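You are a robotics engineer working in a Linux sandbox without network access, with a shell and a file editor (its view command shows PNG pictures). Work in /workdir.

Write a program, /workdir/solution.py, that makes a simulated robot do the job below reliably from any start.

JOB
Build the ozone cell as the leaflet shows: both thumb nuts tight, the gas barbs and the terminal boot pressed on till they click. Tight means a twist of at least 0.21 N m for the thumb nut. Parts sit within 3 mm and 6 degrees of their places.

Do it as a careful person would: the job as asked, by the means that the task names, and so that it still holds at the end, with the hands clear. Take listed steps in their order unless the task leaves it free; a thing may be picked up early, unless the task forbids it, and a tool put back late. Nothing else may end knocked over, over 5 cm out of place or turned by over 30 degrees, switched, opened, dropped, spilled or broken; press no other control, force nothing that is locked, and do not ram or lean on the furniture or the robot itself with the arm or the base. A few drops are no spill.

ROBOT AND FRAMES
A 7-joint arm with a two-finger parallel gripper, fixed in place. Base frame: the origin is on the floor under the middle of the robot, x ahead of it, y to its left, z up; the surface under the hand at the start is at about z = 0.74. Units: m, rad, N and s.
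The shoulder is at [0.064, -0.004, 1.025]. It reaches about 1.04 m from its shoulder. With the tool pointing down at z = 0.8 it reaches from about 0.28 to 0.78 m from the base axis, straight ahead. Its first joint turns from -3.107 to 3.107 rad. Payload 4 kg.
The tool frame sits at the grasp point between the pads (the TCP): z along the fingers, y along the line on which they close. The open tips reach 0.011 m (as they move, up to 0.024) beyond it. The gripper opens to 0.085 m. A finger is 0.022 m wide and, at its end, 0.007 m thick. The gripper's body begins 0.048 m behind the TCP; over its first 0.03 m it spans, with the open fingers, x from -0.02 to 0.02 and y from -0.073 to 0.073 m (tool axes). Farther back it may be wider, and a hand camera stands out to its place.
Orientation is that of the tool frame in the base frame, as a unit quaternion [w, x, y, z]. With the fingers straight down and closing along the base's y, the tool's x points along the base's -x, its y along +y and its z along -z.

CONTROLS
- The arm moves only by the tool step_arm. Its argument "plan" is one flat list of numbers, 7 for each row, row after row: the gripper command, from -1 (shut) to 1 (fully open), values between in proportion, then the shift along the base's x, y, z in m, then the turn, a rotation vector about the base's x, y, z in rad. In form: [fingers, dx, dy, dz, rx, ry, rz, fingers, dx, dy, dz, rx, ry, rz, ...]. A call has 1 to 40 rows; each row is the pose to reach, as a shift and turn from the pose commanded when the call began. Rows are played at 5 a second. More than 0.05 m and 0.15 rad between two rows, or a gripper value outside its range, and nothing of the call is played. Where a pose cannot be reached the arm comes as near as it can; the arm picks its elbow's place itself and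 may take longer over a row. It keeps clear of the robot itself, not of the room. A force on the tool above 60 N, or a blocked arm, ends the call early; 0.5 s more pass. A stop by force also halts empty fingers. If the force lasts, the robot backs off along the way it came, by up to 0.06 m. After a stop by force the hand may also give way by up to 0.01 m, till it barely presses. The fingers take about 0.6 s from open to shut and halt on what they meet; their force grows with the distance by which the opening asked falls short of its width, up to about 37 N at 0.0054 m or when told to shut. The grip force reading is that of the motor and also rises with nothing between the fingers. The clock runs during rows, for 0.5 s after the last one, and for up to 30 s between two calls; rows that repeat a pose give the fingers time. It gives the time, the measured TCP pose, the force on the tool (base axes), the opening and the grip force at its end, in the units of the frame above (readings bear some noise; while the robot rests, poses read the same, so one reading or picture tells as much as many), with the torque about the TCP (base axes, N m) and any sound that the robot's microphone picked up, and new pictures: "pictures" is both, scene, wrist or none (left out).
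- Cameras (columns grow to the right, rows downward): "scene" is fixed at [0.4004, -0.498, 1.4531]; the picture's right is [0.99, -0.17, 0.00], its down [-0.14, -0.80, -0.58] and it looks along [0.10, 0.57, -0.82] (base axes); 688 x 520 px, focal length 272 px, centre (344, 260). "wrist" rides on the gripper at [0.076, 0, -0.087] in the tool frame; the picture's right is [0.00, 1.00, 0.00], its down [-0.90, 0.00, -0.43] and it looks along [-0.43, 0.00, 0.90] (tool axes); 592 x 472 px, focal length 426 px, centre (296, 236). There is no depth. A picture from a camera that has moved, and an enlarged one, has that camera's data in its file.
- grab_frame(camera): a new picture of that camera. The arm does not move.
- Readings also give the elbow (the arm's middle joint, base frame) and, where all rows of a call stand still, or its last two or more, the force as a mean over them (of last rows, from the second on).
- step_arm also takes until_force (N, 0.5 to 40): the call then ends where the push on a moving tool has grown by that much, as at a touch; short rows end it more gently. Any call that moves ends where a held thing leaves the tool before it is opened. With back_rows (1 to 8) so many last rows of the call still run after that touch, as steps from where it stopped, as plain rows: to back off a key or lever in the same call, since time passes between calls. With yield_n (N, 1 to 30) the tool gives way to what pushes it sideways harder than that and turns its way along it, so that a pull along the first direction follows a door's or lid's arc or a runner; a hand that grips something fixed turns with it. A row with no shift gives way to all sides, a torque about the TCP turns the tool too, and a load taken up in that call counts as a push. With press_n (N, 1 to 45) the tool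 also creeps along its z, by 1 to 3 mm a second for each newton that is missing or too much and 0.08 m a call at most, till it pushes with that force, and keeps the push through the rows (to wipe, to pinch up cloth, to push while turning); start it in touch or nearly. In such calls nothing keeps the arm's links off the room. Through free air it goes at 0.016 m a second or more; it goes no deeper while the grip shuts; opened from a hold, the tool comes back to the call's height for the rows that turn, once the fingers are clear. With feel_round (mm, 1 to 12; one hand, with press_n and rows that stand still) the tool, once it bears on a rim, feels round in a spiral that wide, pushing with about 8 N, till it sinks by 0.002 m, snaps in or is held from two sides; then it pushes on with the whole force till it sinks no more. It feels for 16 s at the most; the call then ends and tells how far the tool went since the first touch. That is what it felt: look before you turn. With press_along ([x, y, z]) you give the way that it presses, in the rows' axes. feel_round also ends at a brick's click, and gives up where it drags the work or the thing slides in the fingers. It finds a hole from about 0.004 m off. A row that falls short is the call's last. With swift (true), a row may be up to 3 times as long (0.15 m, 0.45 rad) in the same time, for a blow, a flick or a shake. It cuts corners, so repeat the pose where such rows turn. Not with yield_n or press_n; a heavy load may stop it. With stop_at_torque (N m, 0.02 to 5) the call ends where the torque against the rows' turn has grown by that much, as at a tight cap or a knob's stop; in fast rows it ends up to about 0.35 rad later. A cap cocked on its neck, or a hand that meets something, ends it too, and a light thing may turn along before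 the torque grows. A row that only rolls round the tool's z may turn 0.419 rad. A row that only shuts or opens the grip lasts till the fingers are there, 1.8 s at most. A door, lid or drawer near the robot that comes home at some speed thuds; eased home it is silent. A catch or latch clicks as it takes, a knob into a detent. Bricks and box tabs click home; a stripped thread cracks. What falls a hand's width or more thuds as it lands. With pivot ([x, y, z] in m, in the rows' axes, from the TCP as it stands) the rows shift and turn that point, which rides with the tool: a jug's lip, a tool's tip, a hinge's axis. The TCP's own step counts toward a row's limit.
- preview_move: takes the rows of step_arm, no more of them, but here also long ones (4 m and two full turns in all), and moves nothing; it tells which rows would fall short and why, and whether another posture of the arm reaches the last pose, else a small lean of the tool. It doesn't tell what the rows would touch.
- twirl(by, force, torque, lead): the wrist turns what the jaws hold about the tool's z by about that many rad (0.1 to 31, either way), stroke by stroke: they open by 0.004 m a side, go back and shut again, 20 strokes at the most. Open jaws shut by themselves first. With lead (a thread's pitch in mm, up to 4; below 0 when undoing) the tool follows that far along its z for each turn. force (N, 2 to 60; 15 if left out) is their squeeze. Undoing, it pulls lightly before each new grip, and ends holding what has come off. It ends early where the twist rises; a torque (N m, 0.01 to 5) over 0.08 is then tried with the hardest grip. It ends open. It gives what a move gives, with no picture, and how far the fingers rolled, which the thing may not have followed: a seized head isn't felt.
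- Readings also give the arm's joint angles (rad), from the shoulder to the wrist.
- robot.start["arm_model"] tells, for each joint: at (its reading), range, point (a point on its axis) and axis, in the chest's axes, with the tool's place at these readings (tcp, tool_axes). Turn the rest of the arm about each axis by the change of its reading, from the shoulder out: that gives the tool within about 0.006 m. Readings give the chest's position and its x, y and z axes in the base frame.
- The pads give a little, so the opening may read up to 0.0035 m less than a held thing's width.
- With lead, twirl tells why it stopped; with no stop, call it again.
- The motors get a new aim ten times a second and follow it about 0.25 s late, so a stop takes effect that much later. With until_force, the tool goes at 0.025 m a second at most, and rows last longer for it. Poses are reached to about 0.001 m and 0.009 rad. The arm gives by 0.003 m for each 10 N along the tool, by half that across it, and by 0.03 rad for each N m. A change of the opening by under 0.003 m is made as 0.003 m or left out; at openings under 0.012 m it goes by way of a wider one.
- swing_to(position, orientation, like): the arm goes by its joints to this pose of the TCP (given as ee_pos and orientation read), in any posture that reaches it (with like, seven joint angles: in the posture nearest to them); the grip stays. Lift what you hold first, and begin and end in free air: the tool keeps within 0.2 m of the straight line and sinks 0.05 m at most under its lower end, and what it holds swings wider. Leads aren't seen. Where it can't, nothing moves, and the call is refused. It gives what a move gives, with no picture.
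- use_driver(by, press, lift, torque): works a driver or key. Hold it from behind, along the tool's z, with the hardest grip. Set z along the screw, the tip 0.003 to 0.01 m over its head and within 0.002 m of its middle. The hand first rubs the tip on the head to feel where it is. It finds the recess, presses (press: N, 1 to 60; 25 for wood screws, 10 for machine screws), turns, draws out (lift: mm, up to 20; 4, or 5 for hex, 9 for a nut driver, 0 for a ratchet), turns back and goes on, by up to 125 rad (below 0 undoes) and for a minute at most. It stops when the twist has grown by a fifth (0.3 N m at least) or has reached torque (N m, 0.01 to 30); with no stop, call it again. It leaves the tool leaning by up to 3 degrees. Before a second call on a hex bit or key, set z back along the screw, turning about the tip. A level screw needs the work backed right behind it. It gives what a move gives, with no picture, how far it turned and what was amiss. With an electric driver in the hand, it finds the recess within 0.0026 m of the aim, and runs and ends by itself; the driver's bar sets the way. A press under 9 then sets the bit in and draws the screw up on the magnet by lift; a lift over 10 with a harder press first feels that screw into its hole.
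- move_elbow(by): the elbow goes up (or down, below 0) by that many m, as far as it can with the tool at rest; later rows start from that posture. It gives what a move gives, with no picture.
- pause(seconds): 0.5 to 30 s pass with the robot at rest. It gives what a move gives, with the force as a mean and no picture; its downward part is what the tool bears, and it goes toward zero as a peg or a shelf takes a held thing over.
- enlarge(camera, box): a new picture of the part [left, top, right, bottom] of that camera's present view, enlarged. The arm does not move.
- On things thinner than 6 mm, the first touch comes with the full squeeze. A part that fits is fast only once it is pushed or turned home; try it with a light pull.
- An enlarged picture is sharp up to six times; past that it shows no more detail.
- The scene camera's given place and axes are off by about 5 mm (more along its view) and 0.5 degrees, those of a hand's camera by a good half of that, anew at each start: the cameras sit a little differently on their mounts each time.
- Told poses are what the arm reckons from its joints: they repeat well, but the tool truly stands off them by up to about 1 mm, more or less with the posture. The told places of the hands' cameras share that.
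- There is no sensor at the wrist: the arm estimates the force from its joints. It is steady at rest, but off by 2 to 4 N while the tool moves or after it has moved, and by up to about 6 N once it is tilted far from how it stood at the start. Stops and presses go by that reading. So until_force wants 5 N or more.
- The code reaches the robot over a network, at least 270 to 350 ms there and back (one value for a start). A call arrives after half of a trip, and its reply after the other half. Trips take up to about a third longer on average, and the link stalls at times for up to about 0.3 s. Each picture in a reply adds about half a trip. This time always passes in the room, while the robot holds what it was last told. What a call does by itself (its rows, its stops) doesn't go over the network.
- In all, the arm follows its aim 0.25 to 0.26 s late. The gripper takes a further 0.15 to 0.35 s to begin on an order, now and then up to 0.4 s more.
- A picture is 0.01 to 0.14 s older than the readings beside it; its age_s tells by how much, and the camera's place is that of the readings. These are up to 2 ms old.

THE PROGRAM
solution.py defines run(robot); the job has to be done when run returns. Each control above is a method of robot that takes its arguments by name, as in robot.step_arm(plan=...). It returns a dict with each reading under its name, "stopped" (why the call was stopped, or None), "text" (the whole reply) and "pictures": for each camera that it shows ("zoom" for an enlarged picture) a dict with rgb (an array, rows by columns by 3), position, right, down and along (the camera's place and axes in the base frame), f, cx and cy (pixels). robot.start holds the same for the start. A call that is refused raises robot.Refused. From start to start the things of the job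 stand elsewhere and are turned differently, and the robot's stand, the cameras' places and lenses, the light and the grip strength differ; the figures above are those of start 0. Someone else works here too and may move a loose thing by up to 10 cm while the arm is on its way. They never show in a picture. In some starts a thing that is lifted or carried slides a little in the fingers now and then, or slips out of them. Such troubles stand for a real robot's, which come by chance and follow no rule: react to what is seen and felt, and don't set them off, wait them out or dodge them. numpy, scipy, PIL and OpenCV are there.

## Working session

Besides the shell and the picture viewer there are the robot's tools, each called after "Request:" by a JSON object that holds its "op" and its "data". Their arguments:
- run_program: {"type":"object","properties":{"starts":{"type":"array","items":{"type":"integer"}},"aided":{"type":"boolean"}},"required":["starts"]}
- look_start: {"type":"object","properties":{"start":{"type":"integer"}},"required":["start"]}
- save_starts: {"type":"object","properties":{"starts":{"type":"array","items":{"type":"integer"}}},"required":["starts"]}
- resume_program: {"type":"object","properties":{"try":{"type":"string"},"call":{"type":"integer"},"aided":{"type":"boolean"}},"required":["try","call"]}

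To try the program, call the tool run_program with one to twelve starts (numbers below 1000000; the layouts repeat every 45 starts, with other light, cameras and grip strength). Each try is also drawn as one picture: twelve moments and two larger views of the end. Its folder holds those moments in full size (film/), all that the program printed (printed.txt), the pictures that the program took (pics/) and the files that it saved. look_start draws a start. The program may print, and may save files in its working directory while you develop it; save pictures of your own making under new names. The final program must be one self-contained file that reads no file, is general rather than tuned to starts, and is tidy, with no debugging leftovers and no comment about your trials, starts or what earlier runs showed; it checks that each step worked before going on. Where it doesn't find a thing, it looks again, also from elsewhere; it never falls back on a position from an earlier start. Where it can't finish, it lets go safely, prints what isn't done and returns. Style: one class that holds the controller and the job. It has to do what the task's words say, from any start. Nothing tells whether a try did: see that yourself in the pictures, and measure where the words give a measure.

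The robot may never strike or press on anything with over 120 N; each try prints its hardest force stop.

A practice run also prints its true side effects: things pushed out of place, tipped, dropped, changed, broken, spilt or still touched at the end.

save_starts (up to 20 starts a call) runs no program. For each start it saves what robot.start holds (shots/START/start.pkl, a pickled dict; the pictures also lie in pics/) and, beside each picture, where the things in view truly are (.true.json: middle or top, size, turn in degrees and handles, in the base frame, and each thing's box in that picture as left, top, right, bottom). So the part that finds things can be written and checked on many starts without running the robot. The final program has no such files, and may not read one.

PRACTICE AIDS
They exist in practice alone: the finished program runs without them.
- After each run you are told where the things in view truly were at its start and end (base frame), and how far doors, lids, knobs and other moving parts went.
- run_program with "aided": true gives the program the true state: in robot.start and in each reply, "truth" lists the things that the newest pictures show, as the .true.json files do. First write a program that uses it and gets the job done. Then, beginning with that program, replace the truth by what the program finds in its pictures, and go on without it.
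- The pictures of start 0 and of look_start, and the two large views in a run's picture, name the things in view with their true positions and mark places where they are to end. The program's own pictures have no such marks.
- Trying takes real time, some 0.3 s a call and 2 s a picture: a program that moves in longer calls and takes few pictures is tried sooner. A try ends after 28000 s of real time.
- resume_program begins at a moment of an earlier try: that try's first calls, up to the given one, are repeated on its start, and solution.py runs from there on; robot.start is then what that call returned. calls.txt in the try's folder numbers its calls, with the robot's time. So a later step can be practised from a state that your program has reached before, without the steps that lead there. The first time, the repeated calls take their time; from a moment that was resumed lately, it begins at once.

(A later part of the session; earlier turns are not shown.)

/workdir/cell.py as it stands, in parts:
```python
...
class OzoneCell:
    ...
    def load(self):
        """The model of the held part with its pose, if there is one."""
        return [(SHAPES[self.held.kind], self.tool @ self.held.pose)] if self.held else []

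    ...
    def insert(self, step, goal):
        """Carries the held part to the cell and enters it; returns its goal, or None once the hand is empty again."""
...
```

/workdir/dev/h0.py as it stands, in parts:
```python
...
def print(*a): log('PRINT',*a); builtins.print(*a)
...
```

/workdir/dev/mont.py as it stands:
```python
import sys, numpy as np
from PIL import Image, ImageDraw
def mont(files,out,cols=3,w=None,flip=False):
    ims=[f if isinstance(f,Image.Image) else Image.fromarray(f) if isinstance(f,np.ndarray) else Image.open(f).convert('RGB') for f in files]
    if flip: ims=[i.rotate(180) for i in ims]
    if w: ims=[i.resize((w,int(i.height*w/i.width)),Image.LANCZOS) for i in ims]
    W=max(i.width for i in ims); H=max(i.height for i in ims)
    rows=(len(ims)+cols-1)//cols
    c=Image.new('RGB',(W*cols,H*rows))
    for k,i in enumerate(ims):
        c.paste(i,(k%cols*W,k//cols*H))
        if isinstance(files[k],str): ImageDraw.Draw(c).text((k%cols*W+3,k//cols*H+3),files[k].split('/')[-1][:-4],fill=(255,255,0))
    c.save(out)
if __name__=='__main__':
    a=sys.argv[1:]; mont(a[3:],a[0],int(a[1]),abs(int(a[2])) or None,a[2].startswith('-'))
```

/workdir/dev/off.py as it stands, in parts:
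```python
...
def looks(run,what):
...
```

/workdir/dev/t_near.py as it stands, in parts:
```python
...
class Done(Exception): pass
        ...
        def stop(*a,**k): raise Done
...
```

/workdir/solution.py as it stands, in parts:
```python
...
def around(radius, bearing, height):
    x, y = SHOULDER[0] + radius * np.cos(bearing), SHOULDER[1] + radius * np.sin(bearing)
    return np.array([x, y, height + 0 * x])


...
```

View /workdir/runs/040_start43/film.png

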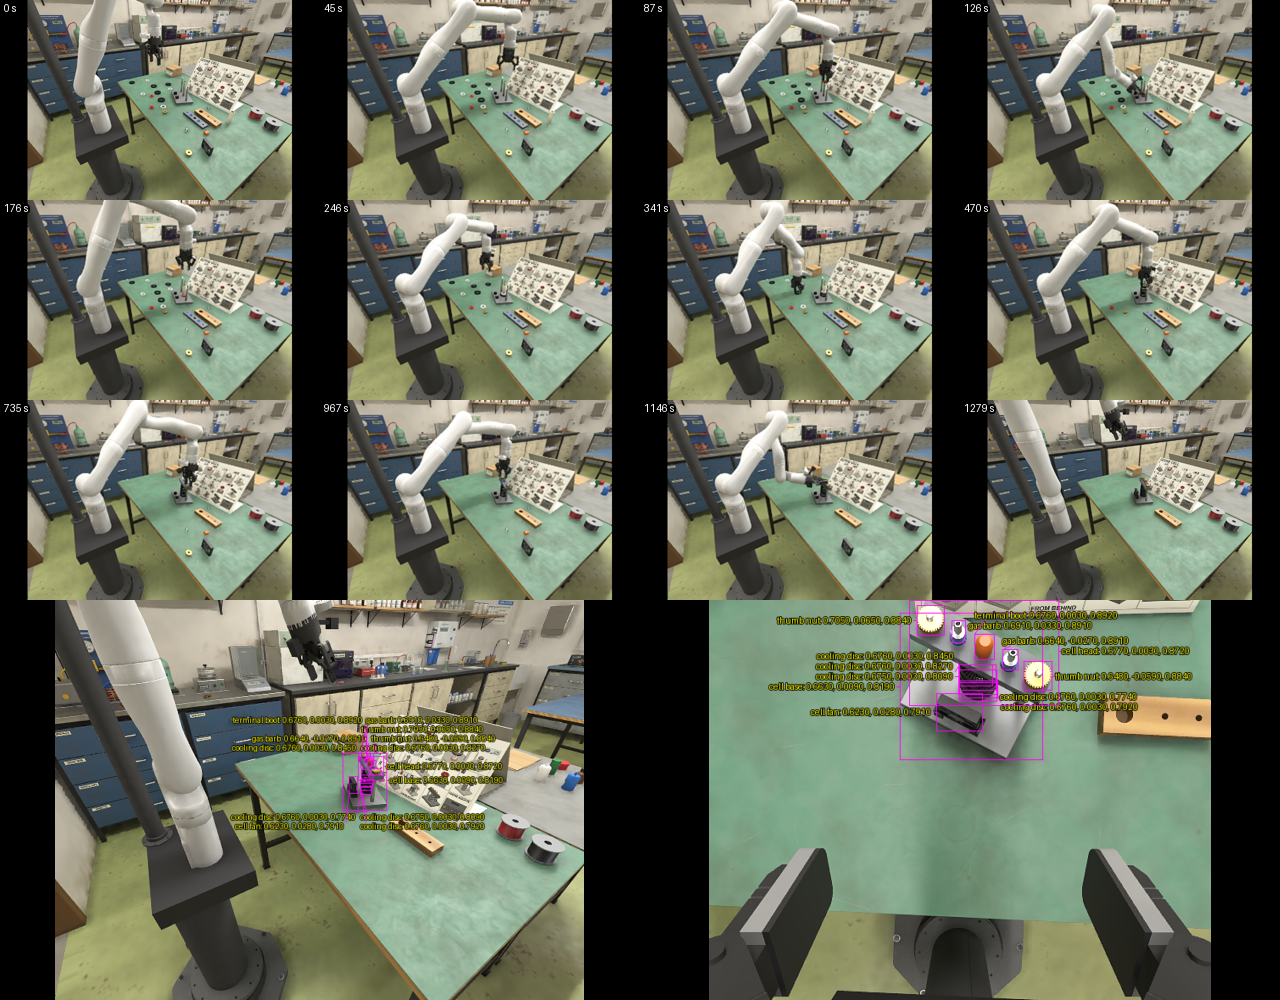

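```bash
cd /workdir; cut -d' ' -f4- runs/040_start43/calls.txt | sort | uniq -c | sort -rn | head -20; ls runs/040_start43/pics | head -5; ls runs/040_start43/pics | wc -l; ls runs/040_start43/film; cat src/80_job.py src/85_set.py
```

```text
    374 step_arm
     76 swing_to
     74 grab_frame
      6 twirl
000_scene.json
000_scene.png
000_wrist.json
000_wrist.png
003_wrist.json
152
00_0s.png
01_45s.png
02_87s.png
03_126s.png
04_176s.png
05_246s.png
06_341s.png
07_470s.png
08_735s.png
09_967s.png
10_1146s.png
11_1279s.png

    # ------------------------------------------------------------------ taking a part

    def fetch(self, step):
        """Takes a part so that it can be set into the cell; returns the goal for it."""
        for attempt in range(24):
            if not self.known(step.kind):
                self.search(step.kind)
            things = sorted(self.known(step.kind), key=lambda one: gap(one.stand, self.cell) > 0.11)
            if (step.kind, things[0].rest) == TOPPLED and self.rake(things[0]):
                continue
            for thing, use in [(one, step) for one in things] + [(one, None) for one in self.neighbours(things[0])]:
                plan = self.plan(thing, use)
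                if plan.effort < np.inf:
                    break
            else:
                self.snags = self.snags[:0]
                if not (attempt % 2 and any(map(self.rake, things))):
                    self.observe(self.look_down(*self.lookouts(things[attempt % len(things)].stand)[attempt % 3]))
                continue
            self.travel(lifted(plan.tool, HOVER), plan.width + PLAY)
            seen = self.confirm(thing)
            if len(self.known(step.kind)) < len(things):
                self.search(step.kind, thing.stand)
            elif seen:
                plan = self.plan(seen, use)
                if plan.effort < np.inf and self.take(seen, plan.tool, plan.width):
                    if plan.rest is None:
                        return plan.goal
                    self.park(plan.rest, use)
        raise RuntimeError(f'the {step.kind} could not be taken')

    def neighbours(self, thing):
        """The parts that may be in the way of taking a thing, the nearest first."""
        points = carry(thing.pose, SKINS[thing.kind])
        others = [(self.distance(SHAPES[one.kind], one.pose, points).min(), one) for one in self.things
                  if one.kind in PARTS and one is not thing]
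        return [one for distance, one in sorted(others, key=first) if distance < 0.04]

    def strokes(self, thing):
        """The options (cost, start, end) for the fingertips to shove a thing along a free way."""
        body, options = carry(thing.pose, SKINS[thing.kind]), []
        middle, topple = body.mean(0), (thing.kind, thing.rest) == TOPPLED
        levels = [body[:, 2].max() - 0.01] if topple else [body[:, 2].min() + 0.004, middle[2]]
        for heading in [np.pi / 2] if topple else np.arange(12) * np.pi / 6:
            frame = pose(middle * (1, 1, 0), (0, 0, np.arctan2(*thing.stand[1::-1, 0]) + heading))
            path = np.outer((0.015, 0.03, STROKE), frame[:3, 0]) + (0, 0, 0.002)
            if self.air_round(thing, body + path[:, None]).min() < -0.002 or not self.on_mat(middle + 2 * path[-1]):
                continue
            after, (x, y, z) = pose(middle + path[-1]), carry(inv(frame), body).T
            cost = 60 * (max(0.0, polar(after[:3, 3])[0] - 0.55) + max(0.0, 0.2 - gap(after, self.cell)))
            for level, aside in product(levels, (0, 0.05, -0.05)):
                met = x[(np.abs(y - aside) < 0.007) & (z > level + 0.002)]
                options += [(cost + 100 * (level - levels[0] + run_up) + 10 * abs(aside),
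                             *carry(frame, [(met.min() + ahead, aside, level) for ahead in (-run_up, STROKE)]))
                            for run_up in (0.018, 0.03) if len(met)]
        return options

    def rake(self, thing):
        """Shoves a thing with the shut fingers: in from afar, off the cell, or over; returns whether there was room."""
        bearing, points, others = polar(thing.stand[:3, 3])[1], self.obstacles(), self.obstacles(thing)
        hands = [(3 * lean + 0.3 * abs(turn), hand_pose((0, 0, 0), bearing + turn, lean))
                 for lean in (0, 0.3, 0.55, 0.8) for turn in np.arange(-4, 5) * np.pi / 5]
        hands = [(cost, pose(-fingertip(hand, 0)[0]) @ hand) for cost, hand in hands]
        for (_, start, end), (_, hand) in sorted(product(self.strokes(thing), hands), key=lambda x: x[0][0] + x[1][0]):
            start, end = pose(start) @ hand, pose(end) @ hand
            checks = [(start, points)] + [(row, others) for row in self.rows(start, end, 0.025)]
            if all(self.effort(tool, lifted(tool, HOVER), 0, some) < 4 for tool, some in checks):
                self.travel(lifted(start, HOVER), 0)
                if not self.move(lifted(start, 0.04), stride=0.025):
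                    self.move(start, end, until_force=8)
                self.move(lifted(self.aim, HOVER))
                self.forget(thing)
                self.search(thing.kind, thing.stand)
                return True
        return False

    def confirm(self, expected):
        """Looks whether a thing is still about where it was, and at its neighbours; returns it as it is seen now."""
        def best(sightings):
            return max((one for one in sightings if one and one.kind == expected.kind
                        and gap(one.stand, expected.stand) < 0.025), key=by_score, default=None)

        self.forget(expected)
        view = self.look()
        thing = (best(self.observe(view)) or best([self.make_out(view, expected)])
                 or best(one for one in self.scan(view, expected.kind) if one.score > 1.25))
        if thing is None:
            self.mirages.append(expected.stand)
            return None
        self.forget(*(one for one in self.things if self.overlap(one, thing)))
        for other in self.things:
            if other.range > 0.4 and self.distance(SHAPES[other.kind], other.pose, thing.stand[None, :3, 3])[0] < 0.06:
                fitted = self.settle(view, other)
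                if fitted.score - other.score > 0.6:
                    other.pose, other.stand = fitted.pose, fitted.stand
        self.things.append(thing)
        return thing

    def take(self, thing, tool, width):
        """Comes down on a thing, grips it and lifts it; returns whether it came along."""
        if angle_between(self.aim, tool) > 0.2 or abs(self.grip - width - PLAY) > 0.002:
            self.travel(lifted(tool, HOVER), width + PLAY)
        top = carry(thing.pose, SHAPES[thing.kind].corners)[:, 2].max(initial=TABLE + 0.025)
        above = lifted(tool, top + 0.005 - fingertip(tool, self.grip)[0][2])
        if self.move(lifted(tool, 0.07), above, stride=0.025) or self.move(tool, until_force=8):
            ends = [(0, side * (self.grip / 2 + 0.006), tip_reach(self.grip)) for side in (-1, 1)]
            self.snags = np.vstack([self.snags, carry(self.tool, ends)])
        else:
            self.move(tool, grip=width - 0.004 if thing.kind == 'seal' else 0)
            self.move(tool, tool)
            self.held = self.hold(thing, self.tool, width)
            if self.holds():
                self.move(lifted(tool, 0.02), lifted(tool, HOVER), stride=0.025)
            if self.holds():
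                self.forget(thing)
                self.snags, self.mirages = self.snags[:0], []
                return True
            self.astray.add(thing.kind)
            self.let_go(width)
        self.move(lifted(tool, HOVER))
        return False

    def let_go(self, width):
        """Opens the fingers just enough to clear a part."""
        self.held = None
        self.move(self.aim, grip=max(width + PLAY, self.width + 0.006))

    def park(self, rest, step=None):
        """Puts the held part down on the mat: so that it can then be taken for a step, or else back where it was."""
        held, points = self.held, self.obstacles()
        options, choices = self.parkings(held, rest, points), []
        while len(choices) < 20 and not any(effort < 6 for effort, _ in choices):
            _, choice = self.easiest(options, held.width, points)
            if choice is None:
                break
            options = [option for option in options if option[-1] is not choice]
            choices.append((self.plan(choice[1], step, may_shift=False).effort if step else 0, choice))
        tool, parked = min(choices, key=first)[1] if choices else held.origin
        self.travel(lifted(tool, HOVER))
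        if not self.holds():
            self.recover()
            return
        if not self.move(lifted(tool, 0.012), stride=0.025):
            self.move(tool, until_force=6)
        self.things.append(parked)
        self.let_go(held.width)
        self.move(lifted(tool, HOVER))

    def recover(self):
        """Looks for the part that has slipped out of the fingers."""
        held = self.held
        self.let_go(held.width)
        self.search(held.kind, self.tool)

    # ------------------------------------------------------------------ setting a part into the cell

    def seat(self, step):
        """The pose at which a step's part belongs, going by the part that guides it."""
        if step.guide == 'base':
            return self.cell @ step.place
        guide = next(one for one in self.built if one.kind == step.guide)
        mouth = np.array([*step.place[:2, 3], step.bite - TABLE])
        offset = carry(guide.place @ inv(guide.meant), mouth) - mouth
        return self.cell @ pose((*offset[:2], 0)) @ step.place

    def see_held(self, view):
        """Corrects the held part's pose in the hand; returns whether the view leaves no doubt about it."""
        model, axes = SHAPES[self.held.kind], self.tool[:3, :3]
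        squashed = self.tool @ np.diag([1, min(1.0, self.width / 0.034) if self.held.kind == 'seal' else 1, 1, 1])
        expected = squashed @ self.held.pose
        where, support = self.fit([view], model, expected, (0.0003, 0.0004, 0.0002, 0.003, 0.004, 0.004), axes, reach=5)
        slid, better = self.seek(view, model, expected, (0.003, 0.0004, 0.003, 0.01, 0.12, 0.01), axes)
        where = inv(squashed) @ (slid if better > support + 0.15 else where)
        if max(support, better) > 0.35:
            self.held.pose = pose(where[:3, 3], turn_between(np.eye(4), where))
        return max(support, better) > 0.35

    def see_base(self, view, screens):
        """Corrects the pose of the base, going by it and the parts fixed to it; returns whether it is about there."""
        model = joined([one for one in self.built if one.kind in FIXED])
        screens = screens + [(SHAPES[one.kind], self.cell @ one.place) for one in self.built if one.kind not in FIXED]
        if len(self.outline(view, model, self.cell, screens + view.screens)[0]) < 80:
            return False
        spread = np.array([0.0006, 0.0006, 0.0004, 0.001, 0.001, 0.003])
        fits = [self.fit([view], model, self.cell, spread, screens=screens, reach=3)]
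        if fits[0][1] < 0.7:
            fits.append(self.seek(view, model, self.cell, spread * (3.5, 3.5, 1.2, 1.5, 1.5, 2.5), screens=screens))
        where, support = fits[-1] if fits[-1][1] > fits[0][1] + 0.05 else fits[0]
        if support > 0.45:
            self.cell = where
        return support > 0.45

    def see_guide(self, view, step):
        """Corrects the place of the part that guides a step's part."""
        for guide in self.built[1:]:
            if guide.kind == step.guide:
                others = [(SHAPES[one.kind], self.cell @ one.place) for one in self.built if one is not guide]
                spread = (0.0005, 0.0005, 0.0002, 0.004, 0.004, 0.003)
                where, _ = self.fit([view], SHAPES[guide.kind], self.cell @ guide.place, spread,
                                    screens=others + self.load(), reach=3)
                guide.place = inv(self.cell) @ where

    def see_seat(self, view, step):
        """Corrects the place of a step's seat, from one side if the held part hides it; returns whether it is there."""
        hover, seen = self.aim, self.see_base(view, self.load())
        if not seen:
            self.travel(max((lifted(hover, 0.02) @ pose((0, side, 0)) for side in (-0.06, 0.06)), key=self.slack))
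            view = self.look()
            seen = self.see_base(view, self.load())
        if seen:
            self.see_guide(view, step)
        if gap(self.aim, hover) > 0.01:
            self.travel(hover)
        return seen

    def aligned(self, step):
        """The held part's goal, turned as little as may be from how it hangs now."""
        seat = self.seat(step)
        turn = seat[:3, :3].T @ (self.tool @ self.held.pose)[:3, :3]
        angle = np.arctan2(turn[1, 0] - turn[0, 1], turn[0, 0] + turn[1, 1])
        return seat @ spin(np.round(angle / np.pi) * np.pi if step.kind in ('head', 'fan') else angle)

    def foot(self):
        """The height of the held part's foot."""
        return (self.tool @ self.held.pose)[2, 3]

    def insert(self, step, goal):
        """Carries the held part to the cell and enters it; returns its goal, or None once the hand is empty again."""
        lost = False
        for attempt in range(5):
            hover = self.hover_over(goal @ inv(self.held.pose), step)
            self.travel(hover)
            if not self.holds():
                break
            view = self.look()
            if not self.see_held(view):
                break
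            lost = not self.see_seat(view, step) and not lost
            if lost:
                self.find_cell()
            elif self.holds() and angle_between(self.tool @ self.held.pose, self.aligned(step)) < 0.1:
                goal = self.enter(step, self.aligned(step), NUDGES[:13 if attempt else 7])
                if goal is not None:
                    return goal
                self.move(level_with(self.aim, hover))
            effort, goal = self.placing(self.held, step, self.obstacles())
            if effort == np.inf:
                break
        if self.holds():
            self.park(self.held.rest, step)
        else:
            self.recover()
        return None

    def enter(self, step, goal, nudges):
        """Brings the held part down until it has entered its seat or has slipped out over it.

        Returns the goal that let it in, or None."""
        tool, tight = goal @ inv(self.held.pose), step.kind == 'seal'
        to_bite = step.bite - goal[2, 3]
        self.move(level_with(tool, self.aim), lifted(tool, step.clear + 0.006 - goal[2, 3]), stride=0.02)
        if tight and self.holds() and not self.move(lifted(tool, to_bite + 0.003), until_force=5):
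            self.move(self.aim, grip=0)
        for along, across in nudges:
            nudge = pose(along * np.cross(tool[:3, 1], (0, 0, 1)) + across * tool[:3, 1])
            tried = nudge @ tool
            if along or across:
                self.move(lifted(level_with(tried, self.tool), 0.003))
            if self.holds():
                self.move(lifted(tried, to_bite - (0.02 if tight else 0.008)), until_force=18 if tight else 5)
            if not self.holds() or self.foot() < step.bite - (0.002 if tight else 0.004):
                self.cell = nudge @ self.cell
                return nudge @ goal
        return None

    def push(self, tool, force):
        """Pushes down to a little beyond a pose, till something clicks or bears a force; then eases off.

        A loaded arm pushes sideways too, which would jam the part, so it gives way to the force across."""
        clicks = self.clicks
        self.move(tool, until_force=float(np.clip(force - self.reply['ft_force'][2], 5, 30)))
        for _ in range(60):
            *across, down = self.reply['ft_force']
            if self.clicks > clicks or down > force - 2 or self.tool[2, 3] < tool[2, 3] - 0.004:
                break
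            self.move(pose((*(GIVE * (across - np.clip(across, -2, 2))), -0.004)) @ self.aim)
        self.move(pose((self.tool - self.aim)[:3, 3]) @ self.aim)

    def bring_home(self, step, tool):
        """Takes a part that has entered its seat as far as the grip is good for, and lets go of it."""
        if self.holds() and step.kind in (*RINGS, 'nut'):
            self.move(self.release_pose(tool, step), until_force=PARTS[step.kind].push)
        elif self.holds() and step.kind != 'seal':
            self.push(tool, PARTS[step.kind].push)
        self.let_go(PARTS[step.kind].width)

    def rise(self, step, place, tool):
        """Backs off and looks how far above its place in the cell a part sits; None where it isn't to be seen there."""
        hover, spread = self.hover_over(tool, step), (0.0008, 0.0008, 0.002, 0.01, 0.01, 0.004)
        self.move(level_with(self.aim, hover), grip=PARTS[step.kind].width + PLAY)
        for spot in (hover, pose((hover - tool)[:3, 3] * (1, 1, 0) + (0, 0, 0.04)) @ hover):
            self.travel(spot)
            view = self.look()
            self.see_base(view, [(SHAPES[step.kind], self.cell @ place)])
            goal, screens = self.cell @ place, self.assembly()
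            fits = [self.fit([view], SHAPES[step.kind], lifted(goal, height), spread, screens=screens, reach=3)
                    for height in np.arange(0, step.clear - step.height, 0.004)]
            where, support = max(fits, key=second)
            if support > 0.4:
                return where[2, 3] - goal[2, 3]
        return None

    def tamp(self, step, tool, start, end, force):
        """Presses a part down with the fingertips on its top, between two heights above a pose.

        Returns the height at which it bears the force, or None where nothing stops the fingers."""
        opening, hover = PARTS[step.kind].tamp, self.hover_over(tool, step)
        self.travel(hover, opening + PLAY)
        self.move(level_with(tool, hover))
        if self.move(lifted(tool, max(start, end) + 0.008), until_force=8):
            self.move(lifted(self.aim, 0.004))
        self.move(self.aim, grip=opening)
        self.push(lifted(tool, end), force)
        height = self.tool[2, 3] - tool[2, 3]
        self.move(lifted(self.aim, 0.004))
        self.move(self.aim, grip=opening + PLAY)
        self.move(level_with(self.aim, hover))
        return height if height > end - 0.003 else None

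    def tighten(self, goal):
        """Screws a nut that sits on its stud down till the twist is as wanted; returns False where the nut is gone."""
        width = PARTS['nut'].width
        place = (*goal[:2, 3], NUT_GRIP_HEIGHT + tip_reach(width))
        self.travel(lifted(hand_pose(place, polar(place)[1], 0), 0.025), width + PLAY)
        for squeeze in (15, 15, 15, 25, 25, 25, 30, 30):
            grip = hand_pose(place, np.arctan2(*self.tool[1::-1, 0]), 0)
            self.move(lifted(grip, max(0.0, self.aim[2, 3] - grip[2, 3])), grip=width + PLAY)
            if self.move(grip, until_force=8):
                break
            self.note(self.robot.twirl(by=31.0, force=squeeze, lead=THREAD_PITCH, torque=NUT_TORQUE))
            self.aim, stop = self.tool, self.reply['stopped'] or ''
            if 'torque' in stop or 'nothing' in stop:
                self.move(self.aim, grip=width + PLAY)
                self.move(lifted(self.aim, 0.04))
                return 'torque' in stop
        self.move(lifted(self.aim, 0.04), grip=width + PLAY)
        raise RuntimeError('the nut does not get tight')

    def secure(self, step, goal):
        """Brings a part that has entered its seat home and checks it, by sight or else by touch.

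        Returns the part's place in the cell, or None where it isn't there."""
        handling, clicks = PARTS[step.kind], self.clicks
        tool, place = goal @ inv(self.held.pose), inv(self.cell) @ goal
        self.bring_home(step, tool)
        if step.kind == 'nut' and (self.rise(step, place, tool) is None or not self.tighten(self.cell @ place)):
            return None
        pressed = self.clicks > clicks if step.kind in CLICKING else step.kind != 'seal'
        for attempt in range(4):
            rise = self.rise(step, place, tool)
            if pressed and rise is not None and rise < handling.leeway:
                return place
            start = step.clear - step.height if rise is None else rise
            tool, end = self.tamping(step, self.cell @ place, start)
            height = self.tamp(step, tool, start, end, min(handling.push + 6 * attempt, 54))
            if height is None and rise is None:
                return None
            # Where the fingers can't take the first seal all the way down, the tube does that.
            if (height is not None and height < 0.0028) or (step is STEPS[0] and (end > 0 or attempt == 2)):
                return place
            pressed = True
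        raise RuntimeError(f'the {step.kind} does not go home')

    def install(self, step):
        """Sets a step's part into the cell, and fetches it again whenever it is lost on the way."""
        for _ in range(8):
            goal = self.insert(step, self.fetch(step))
            if goal is None:
                continue
            place = self.secure(step, goal)
            if place is not None:
                self.built.append(SimpleNamespace(kind=step.kind, place=place, meant=place))
                return
            self.find_cell()
            self.search(step.kind)
        raise RuntimeError(f'the {step.kind} does not go into its place')

    # ------------------------------------------------------------------ the job

    def withdraw(self):
        """Leaves the hand empty, open and clear of the work."""
        if self.held and self.holds():
            self.move(lifted(self.aim, max(0.0, TABLE + 0.175 - self.foot())))
            self.park(self.held.rest)
        self.held = None
        self.look_down(0.45, polar(self.tool[:3, 3])[1], 1.3)

    def work(self):
        """Builds the cell step by step, and tells how far it got."""
        try:
            self.survey()
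            for step in STEPS:
                self.install(step)
            print('The cell is built: both nuts are tight, and the boot, the barbs and the fan are home.')
        except (RuntimeError, self.robot.Refused) as trouble:
            left = ', '.join(step.kind for step in STEPS[max(0, len(self.built) - 1):])
            print(f'The cell is not finished, as {trouble}. Not done: {left}.')
        try:
            self.withdraw()
        except (RuntimeError, self.robot.Refused) as trouble:
            print(f'The hand could not withdraw, as {trouble}.')


def run(robot):
    OzoneCell(robot).work()
```

```bash
cd /workdir; cat runs/040_start43/pics/003_wrist.json; echo; ls runs/040_start43/pics | grep png | tr '\n' ' ' | cut -c1-600; echo; for s in 32 33 34 35 36 37 38 39 40 41 42 43; do echo -n "$s: "; cut -d' ' -f4- runs/040_start$s/calls.txt | sort | uniq -c | tr '\n' ' '; echo; done; cat src/60_world.py
```

```text
{"position": [0.3686, 0.4784, 1.3498], "right": [0.8438, -0.5367, 0.0026], "down": [-0.5367, -0.8437, 0.0098], "along": [-0.0031, -0.0097, -1.0], "f": 426.3, "cx": 296.0, "cy": 236.0, "age_s": 0.108}
000_scene.png 000_wrist.png 003_wrist.png 005_wrist.png 007_wrist.png 010_wrist.png 012_wrist.png 014_wrist.png 017_wrist.png 020_wrist.png 023_wrist.png 026_wrist.png 029_wrist.png 033_wrist.png 043_wrist.png 053_wrist.png 092_wrist.png 101_wrist.png 116_wrist.png 119_wrist.png 127_wrist.png 135_wrist.png 141_wrist.png 151_wrist.png 159_wrist.png 165_wrist.png 174_wrist.png 177_wrist.png 181_wrist.png 190_wrist.png 198_wrist.png 202_wrist.png 209_wrist.png 217_wrist.png 220_wrist.png 228_wrist.png 235_wrist.png 239_wrist.png 246_wrist.png 254_wrist.png 257_wrist.png 265_wrist.png 272_wrist.pn

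32:      78 grab_frame     372 step_arm      72 swing_to       6 twirl 
33:      74 grab_frame     335 step_arm      63 swing_to       6 twirl 
34:      75 grab_frame     381 step_arm      68 swing_to       6 twirl 
35:      72 grab_frame     374 step_arm      61 swing_to       6 twirl 
36:      71 grab_frame     330 step_arm      59 swing_to       6 twirl 
37:      75 grab_frame     347 step_arm      65 swing_to       6 twirl 
38:      72 grab_frame     381 step_arm      73 swing_to       6 twirl 
39:      82 grab_frame     380 step_arm      71 swing_to       6 twirl 
40:      71 grab_frame     327 step_arm      61 swing_to       6 twirl 
41:      72 grab_frame     326 step_arm      64 swing_to       6 twirl 
42:      72 grab_frame     350 step_arm      74 swing_to       6 twirl 
43:      74 grab_frame     374 step_arm      76 swing_to       6 twirl 

    # ------------------------------------------------------------------ keeping track of the things

    def assembly(self, cell=None):
        """The models of the base and the parts on it, with their poses."""
        return [(SHAPES[one.kind], (self.cell if cell is None else cell) @ one.place) for one in self.built]

    def known(self, kind):
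        """The known things of a kind, the most certain first."""
        return sorted((one for one in self.things if one.kind == kind), key=self.belief, reverse=True)

    def forget(self, *gone):
        self.things = [one for one in self.things if not any(one is other for other in gone)]

    @staticmethod
    def belief(thing):
        """How far a sighting is to be trusted: the better it fits and the nearer it was seen, the more."""
        return thing.score - 0.5 * thing.range

    def observe(self, view, wanted=None):
        """Forgets the things that a view shows to be gone and adds those it shows; returns the latter.

        Where a new and a known thing can't both be there, one of the wanted kind is believed more readily."""
        found = self.spot(view, self.assembly() + self.load())
        for old in list(self.things):
            inside = self.silhouette(view, SHAPES[old.kind], old.pose)
            pixel = self.project(view, old.stand[:3, 3])
            filled = np.sum(~view.mat & (cv2.dilate(inside, np.ones((7, 7))) > 0))
            if np.all((pixel > 10) & (pixel < np.array(view.rgb.shape[1::-1]) - 10)) and filled < 0.25 * inside.sum():
                self.forget(old)
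        for new in found:
            rivals = [old for old in self.things if self.overlap(new, old)]
            favour = 0.3 if new.kind == wanted else 0
            if all(self.belief(new) + (0.15 if new.kind == old.kind else favour) > self.belief(old) for old in rivals):
                self.forget(*rivals)
                self.things.append(new)
        return found

    def load(self):
        """The model of the held part with its pose, if there is one."""
        return [(SHAPES[self.held.kind], self.tool @ self.held.pose)] if self.held else []

    def look_down(self, radius, bearing, height):
        """A view straight down from a place of the camera."""
        tool = hand_pose((0, 0, 0), bearing, 0.44)
        self.travel(pose(around(radius, bearing, height) - (tool @ self.on_hand)[:3, 3]) @ tool,
                    None if self.held else OPEN)
        return self.look()

    def survey(self):
        """Finds the cell's base, calibrates the camera on it, and finds everything else."""
        views = []
        for radius, bearings in ((0.57, np.linspace(1, -1, 7)), (0.42, np.linspace(-1, 1, 7))):
            views += [self.look_down(radius, bearing, 1.35) for bearing in bearings]
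            bases = [one for view in views for one in self.spot(view, kinds=('base',)) if one.score > 1.4]
            if bases:
                break
        else:
            raise RuntimeError('the base of the cell is not to be seen')
        self.cell = max(bases, key=by_score).pose
        close = self.calibrate()
        self.built = [SimpleNamespace(kind='base', place=np.eye(4))]
        for view in views + close:
            self.observe(view)
        self.map_clutter(views)

    def calibrate(self):
        """Looks at the base from four sides till it and the camera's mount are known; returns the views."""
        for height, way in ((0.98, 1), (1.01, -1), (0.99, 1)):
            bearing, views = polar(self.cell[:3, 3])[1], []
            for heading in way * np.array([-2.36, -0.79, 0.79, 2.36]):
                self.travel(hand_pose((*self.cell[:2, 3], height), bearing + heading, 0), OPEN)
                views.append(self.look())
            if self.adjust(views) > 0.6:
                self.on_hand[:3, 3] = np.mean([(inv(view.tool) @ view.told)[:3, 3] for view in views], axis=0)
                return views
        raise RuntimeError('the base of the cell does not look as it should')

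    def adjust(self, views):
        """Fits the base and the camera's mount to views from all sides; returns the share of the edges found."""
        self.mount = np.eye(4)
        seen = [self.seek(view, SHAPES['base'], self.cell, (0.007, 0.007, 0.003, 0, 0, 0.02))[0] for view in views]
        self.cell = pose((*np.mean(seen, axis=0)[:2, 3], TABLE), (0, 0, np.arctan2(*np.mean(seen, axis=0)[1::-1, 0])))
        self.mount = pose(np.mean([(self.cell - one)[:3, 3] @ view.told[:3, :3] for view, one in zip(views, seen)], 0))
        for reach in (8, 4, 2.5):
            self.cell, support = self.fit(views, SHAPES['base'], self.cell, (0.004, 0.004, 0.0003, 0.001, 0.001, 0.03),
                                          reach=reach, calibrate=True)
        return support

    def map_clutter(self, views):
        """Takes the far places where no view shows the mat or a known thing for rising obstacles."""
        ground = np.moveaxis(around(*np.meshgrid(RADII, BEARINGS, indexing='ij'), TABLE), 0, -1)
        free = np.zeros(self.clutter.shape, bool)
        for view in views:
            mask = view.mat.astype(np.uint8)
            for model, where in self.assembly() + [(SHAPES[one.kind], one.pose) for one in self.things]:
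                mask |= cv2.dilate(self.silhouette(view, model, where), np.ones((9, 9)))
            mask = cv2.morphologyEx(mask, cv2.MORPH_OPEN, np.ones((5, 5)))
            free |= cv2.remap(mask, self.project(view, ground).astype(np.float32), None, cv2.INTER_NEAREST) > 0
        closed = cv2.morphologyEx(np.uint8(free), cv2.MORPH_CLOSE, np.ones((3, 3)))
        self.inland = cv2.distanceTransform(np.pad(closed[1:-1, 1:-1], 1), cv2.DIST_L2, 3) * (RADII[1] - RADII[0])
        taken = cv2.morphologyEx(np.uint8(~free & (RADII[:, None] > 0.64)), cv2.MORPH_OPEN, np.ones((4, 3)))
        heights = np.zeros(taken.shape, np.float32)
        for row in range(1, len(RADII)):
            heights[row] = taken[row] * np.clip(heights[row - 1] + 1.6 * (RADII[1] - RADII[0]), 0.05, 0.3)
        self.clutter = cv2.dilate(heights, np.ones((1, 5)))

    @staticmethod
    def lookouts(near):
        """Three places of the camera from which to look at what lies near a pose."""
        radius, bearing = polar(near[:3, 3])
        return [(np.clip(radius + out, 0.38, 0.68), bearing + aside, 1.2)
                for out, aside in ((0, 0), (-0.08, 0.2), (0.06, -0.2))]

    def search(self, kind, near=None):
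        """Looks for one more part of a kind near a pose and the cell and, where none is known, all over the mat."""
        self.astray.add(kind)
        count = len(self.known(kind))
        centres = [self.cell] if near is None else [near, self.cell]
        places = [place for some in zip(*map(self.lookouts, centres)) for place in some]
        if not count:
            for radius, height, start, views in ((0.57, 1.35, 1.05, 7), (0.64, 1.18, -1.05, 9), (0.42, 1.18, 1.05, 7)):
                places += [(radius, bearing, height) for bearing in np.linspace(start, -start, views)]
        hints = []
        for place in places:
            view = self.look_down(*place)
            self.observe(view, kind)
            if len(self.known(kind)) > count:
                return
            for one in sorted(self.scan(view, kind), key=by_score)[-1:]:
                one.score += 0.1 * sum(gap(one.stand, other.stand) < 0.006 for other in hints)
                hints = sorted([*hints, one], key=by_score)
            if hints and hints[-1].score > 1.4:
                break
        self.things += [one for one in hints[-1:] if one.score > 1.25 or not self.known(kind)]
        if not self.known(kind):
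            raise RuntimeError(f'no {kind} is to be seen')

    def find_cell(self):
        """Finds the cell's base again, in case it has been moved."""
        radius, bearing = polar(self.cell[:3, 3])
        for out, aside in ((-0.06, 0), (-0.06, 0.2), (0, 0.42), (0.04, 0), (-0.06, -0.2), (0, -0.42)):
            view = self.look_down(np.clip(radius + out, 0.4, 0.64), bearing + aside, 1.3)
            self.segment(view, self.load())
            guesses = [one.pose for contour in self.blobs(view) for one in self.guesses(view, contour, ('base',), 0.45)]
            fits = []
            for where in [self.cell, *guesses]:
                for spread in (0.008, 0.001):
                    screens = self.assembly(where)[1:] + self.load()
                    where, support = self.seek(view, SHAPES['base'], where, np.array([1, 1, 0, 0, 0, 10]) * spread,
                                               screens=screens)
                fits.append((support, where))
            support, where = max(fits, key=first)
            if support > 0.55:
                self.cell = where
                self.observe(view)
                return
        raise RuntimeError('the base of the cell is not to be seen')
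```

```bash
cd /workdir; cat > dev/looks.py <<'EOF'
import sys, json, glob, os, numpy as np
for d in sorted(glob.glob(f'runs/{sys.argv[1]}_start*')):
    L=[]
    for f in sorted(glob.glob(d+'/pics/*_wrist.json')):
        j=json.load(open(f)); L.append((int(os.path.basename(f).split('_')[0]), np.array(j['position']), np.array(j['along'])))
    L.sort(key=lambda x:x[0])
    high=[(n,p) for n,p,a in L[12:] if a[2]<-0.999 and min(abs(p[2]-h) for h in (1.2,1.18,1.35,1.3))<0.004]
    print(d, len(L), 'search looks:', [(n, round(float(p[2]),2)) for n,p in high])
EOF
python3 dev/looks.py 040; cat dev/see.py
```

```text
runs/040_start32 79 search looks: [(146, 1.2), (256, 1.2), (584, 1.3)]
runs/040_start33 75 search looks: [(532, 1.3)]
runs/040_start34 76 search looks: [(305, 1.2), (587, 1.3)]
runs/040_start35 73 search looks: [(568, 1.3)]
runs/040_start36 72 search looks: [(521, 1.3)]
runs/040_start37 76 search looks: [(163, 1.2), (551, 1.3)]
runs/040_start38 73 search looks: [(588, 1.3)]
runs/040_start39 83 search looks: [(559, 1.2), (561, 1.2), (563, 1.2), (566, 1.35), (568, 1.35), (570, 1.35), (572, 1.35), (574, 1.35), (597, 1.3)]
runs/040_start40 72 search looks: [(520, 1.3)]
runs/040_start41 73 search looks: [(84, 1.2), (525, 1.3)]
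runs/040_start42 73 search looks: [(557, 1.3)]
runs/040_start43 75 search looks: [(177, 1.2), (586, 1.3)]
"see.py run call... : montage of the pictures of these calls -> /tmp/a.png"
import sys,glob,re
sys.path.insert(0,'/workdir/dev')
from mont import mont
def folder(run): return sorted(glob.glob(f'/workdir/runs/{run}*'))[0]
def picmap(run):
    d=folder(run); calls=[int(m) for m in re.findall(r'#(\d+) (?:grab_frame|enlarge)',open(d+'/log.txt').read())]
    files=sorted((f for f in glob.glob(d+'/pics/*.png') if not f.split('/')[-1].startswith('000')),key=lambda f:int(f.split('/')[-1].split('_')[0]))
    return dict(zip(calls,files[-len(calls):]))
if __name__=='__main__':
    m=picmap(sys.argv[1]); cs=[int(a) for a in sys.argv[2:]] or list(m)
    n=len(cs); cols=min(n,3) if n<=6 else 4 if n<=12 else 6
    mont([m[c] for c in cs],'/tmp/a.png',cols,min(592,1500//cols)); print(cs)
```

```bash
cd /workdir; cat > dev/around.py <<'EOF'
import sys,glob,os
sys.path.insert(0,'/workdir/dev')
from mont import mont
run=sys.argv[1]; out=[]
for a in sys.argv[2:]:
    s,n=a.split(':'); n=int(n)
    fs=sorted(glob.glob(f'/workdir/runs/{run}_start{s}/pics/*_wrist.png'),key=lambda f:int(os.path.basename(f).split('_')[0]))
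    i=[int(os.path.basename(f).split('_')[0]) for f in fs].index(n)
    out+=fs[i-2:i+2]; print(s,[os.path.basename(f)[:3] for f in fs[i-2:i+2]])
mont(out,'/tmp/a.png',4,380)
EOF
python3 dev/around.py 040 32:146 32:256 34:305 37:163; cp /tmp/a.png /tmp/a1.png; python3 dev/around.py 040 39:559 39:574 41:84 43:177; cp /tmp/a.png /tmp/a2.png
```

```text
32 ['131', '134', '146', '149']
32 ['241', '245', '256', '259']
34 ['291', '294', '305', '308']
37 ['150', '159', '163', '166']
39 ['540', '553', '559', '561']
39 ['570', '572', '574', '577']
41 ['049', '059', '084', '088']
43 ['165', '174', '177', '181']
```

View /tmp/a1.png

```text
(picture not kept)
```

View /tmp/a2.png

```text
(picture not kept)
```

```bash
cd /workdir; cmp solution.py runs/040_start43/solution.py && echo same; cp solution.py /tmp/solution_040.py; rm -rf /tmp/src_v2i; cp -r src /tmp/src_v2i
```

```text
same
```

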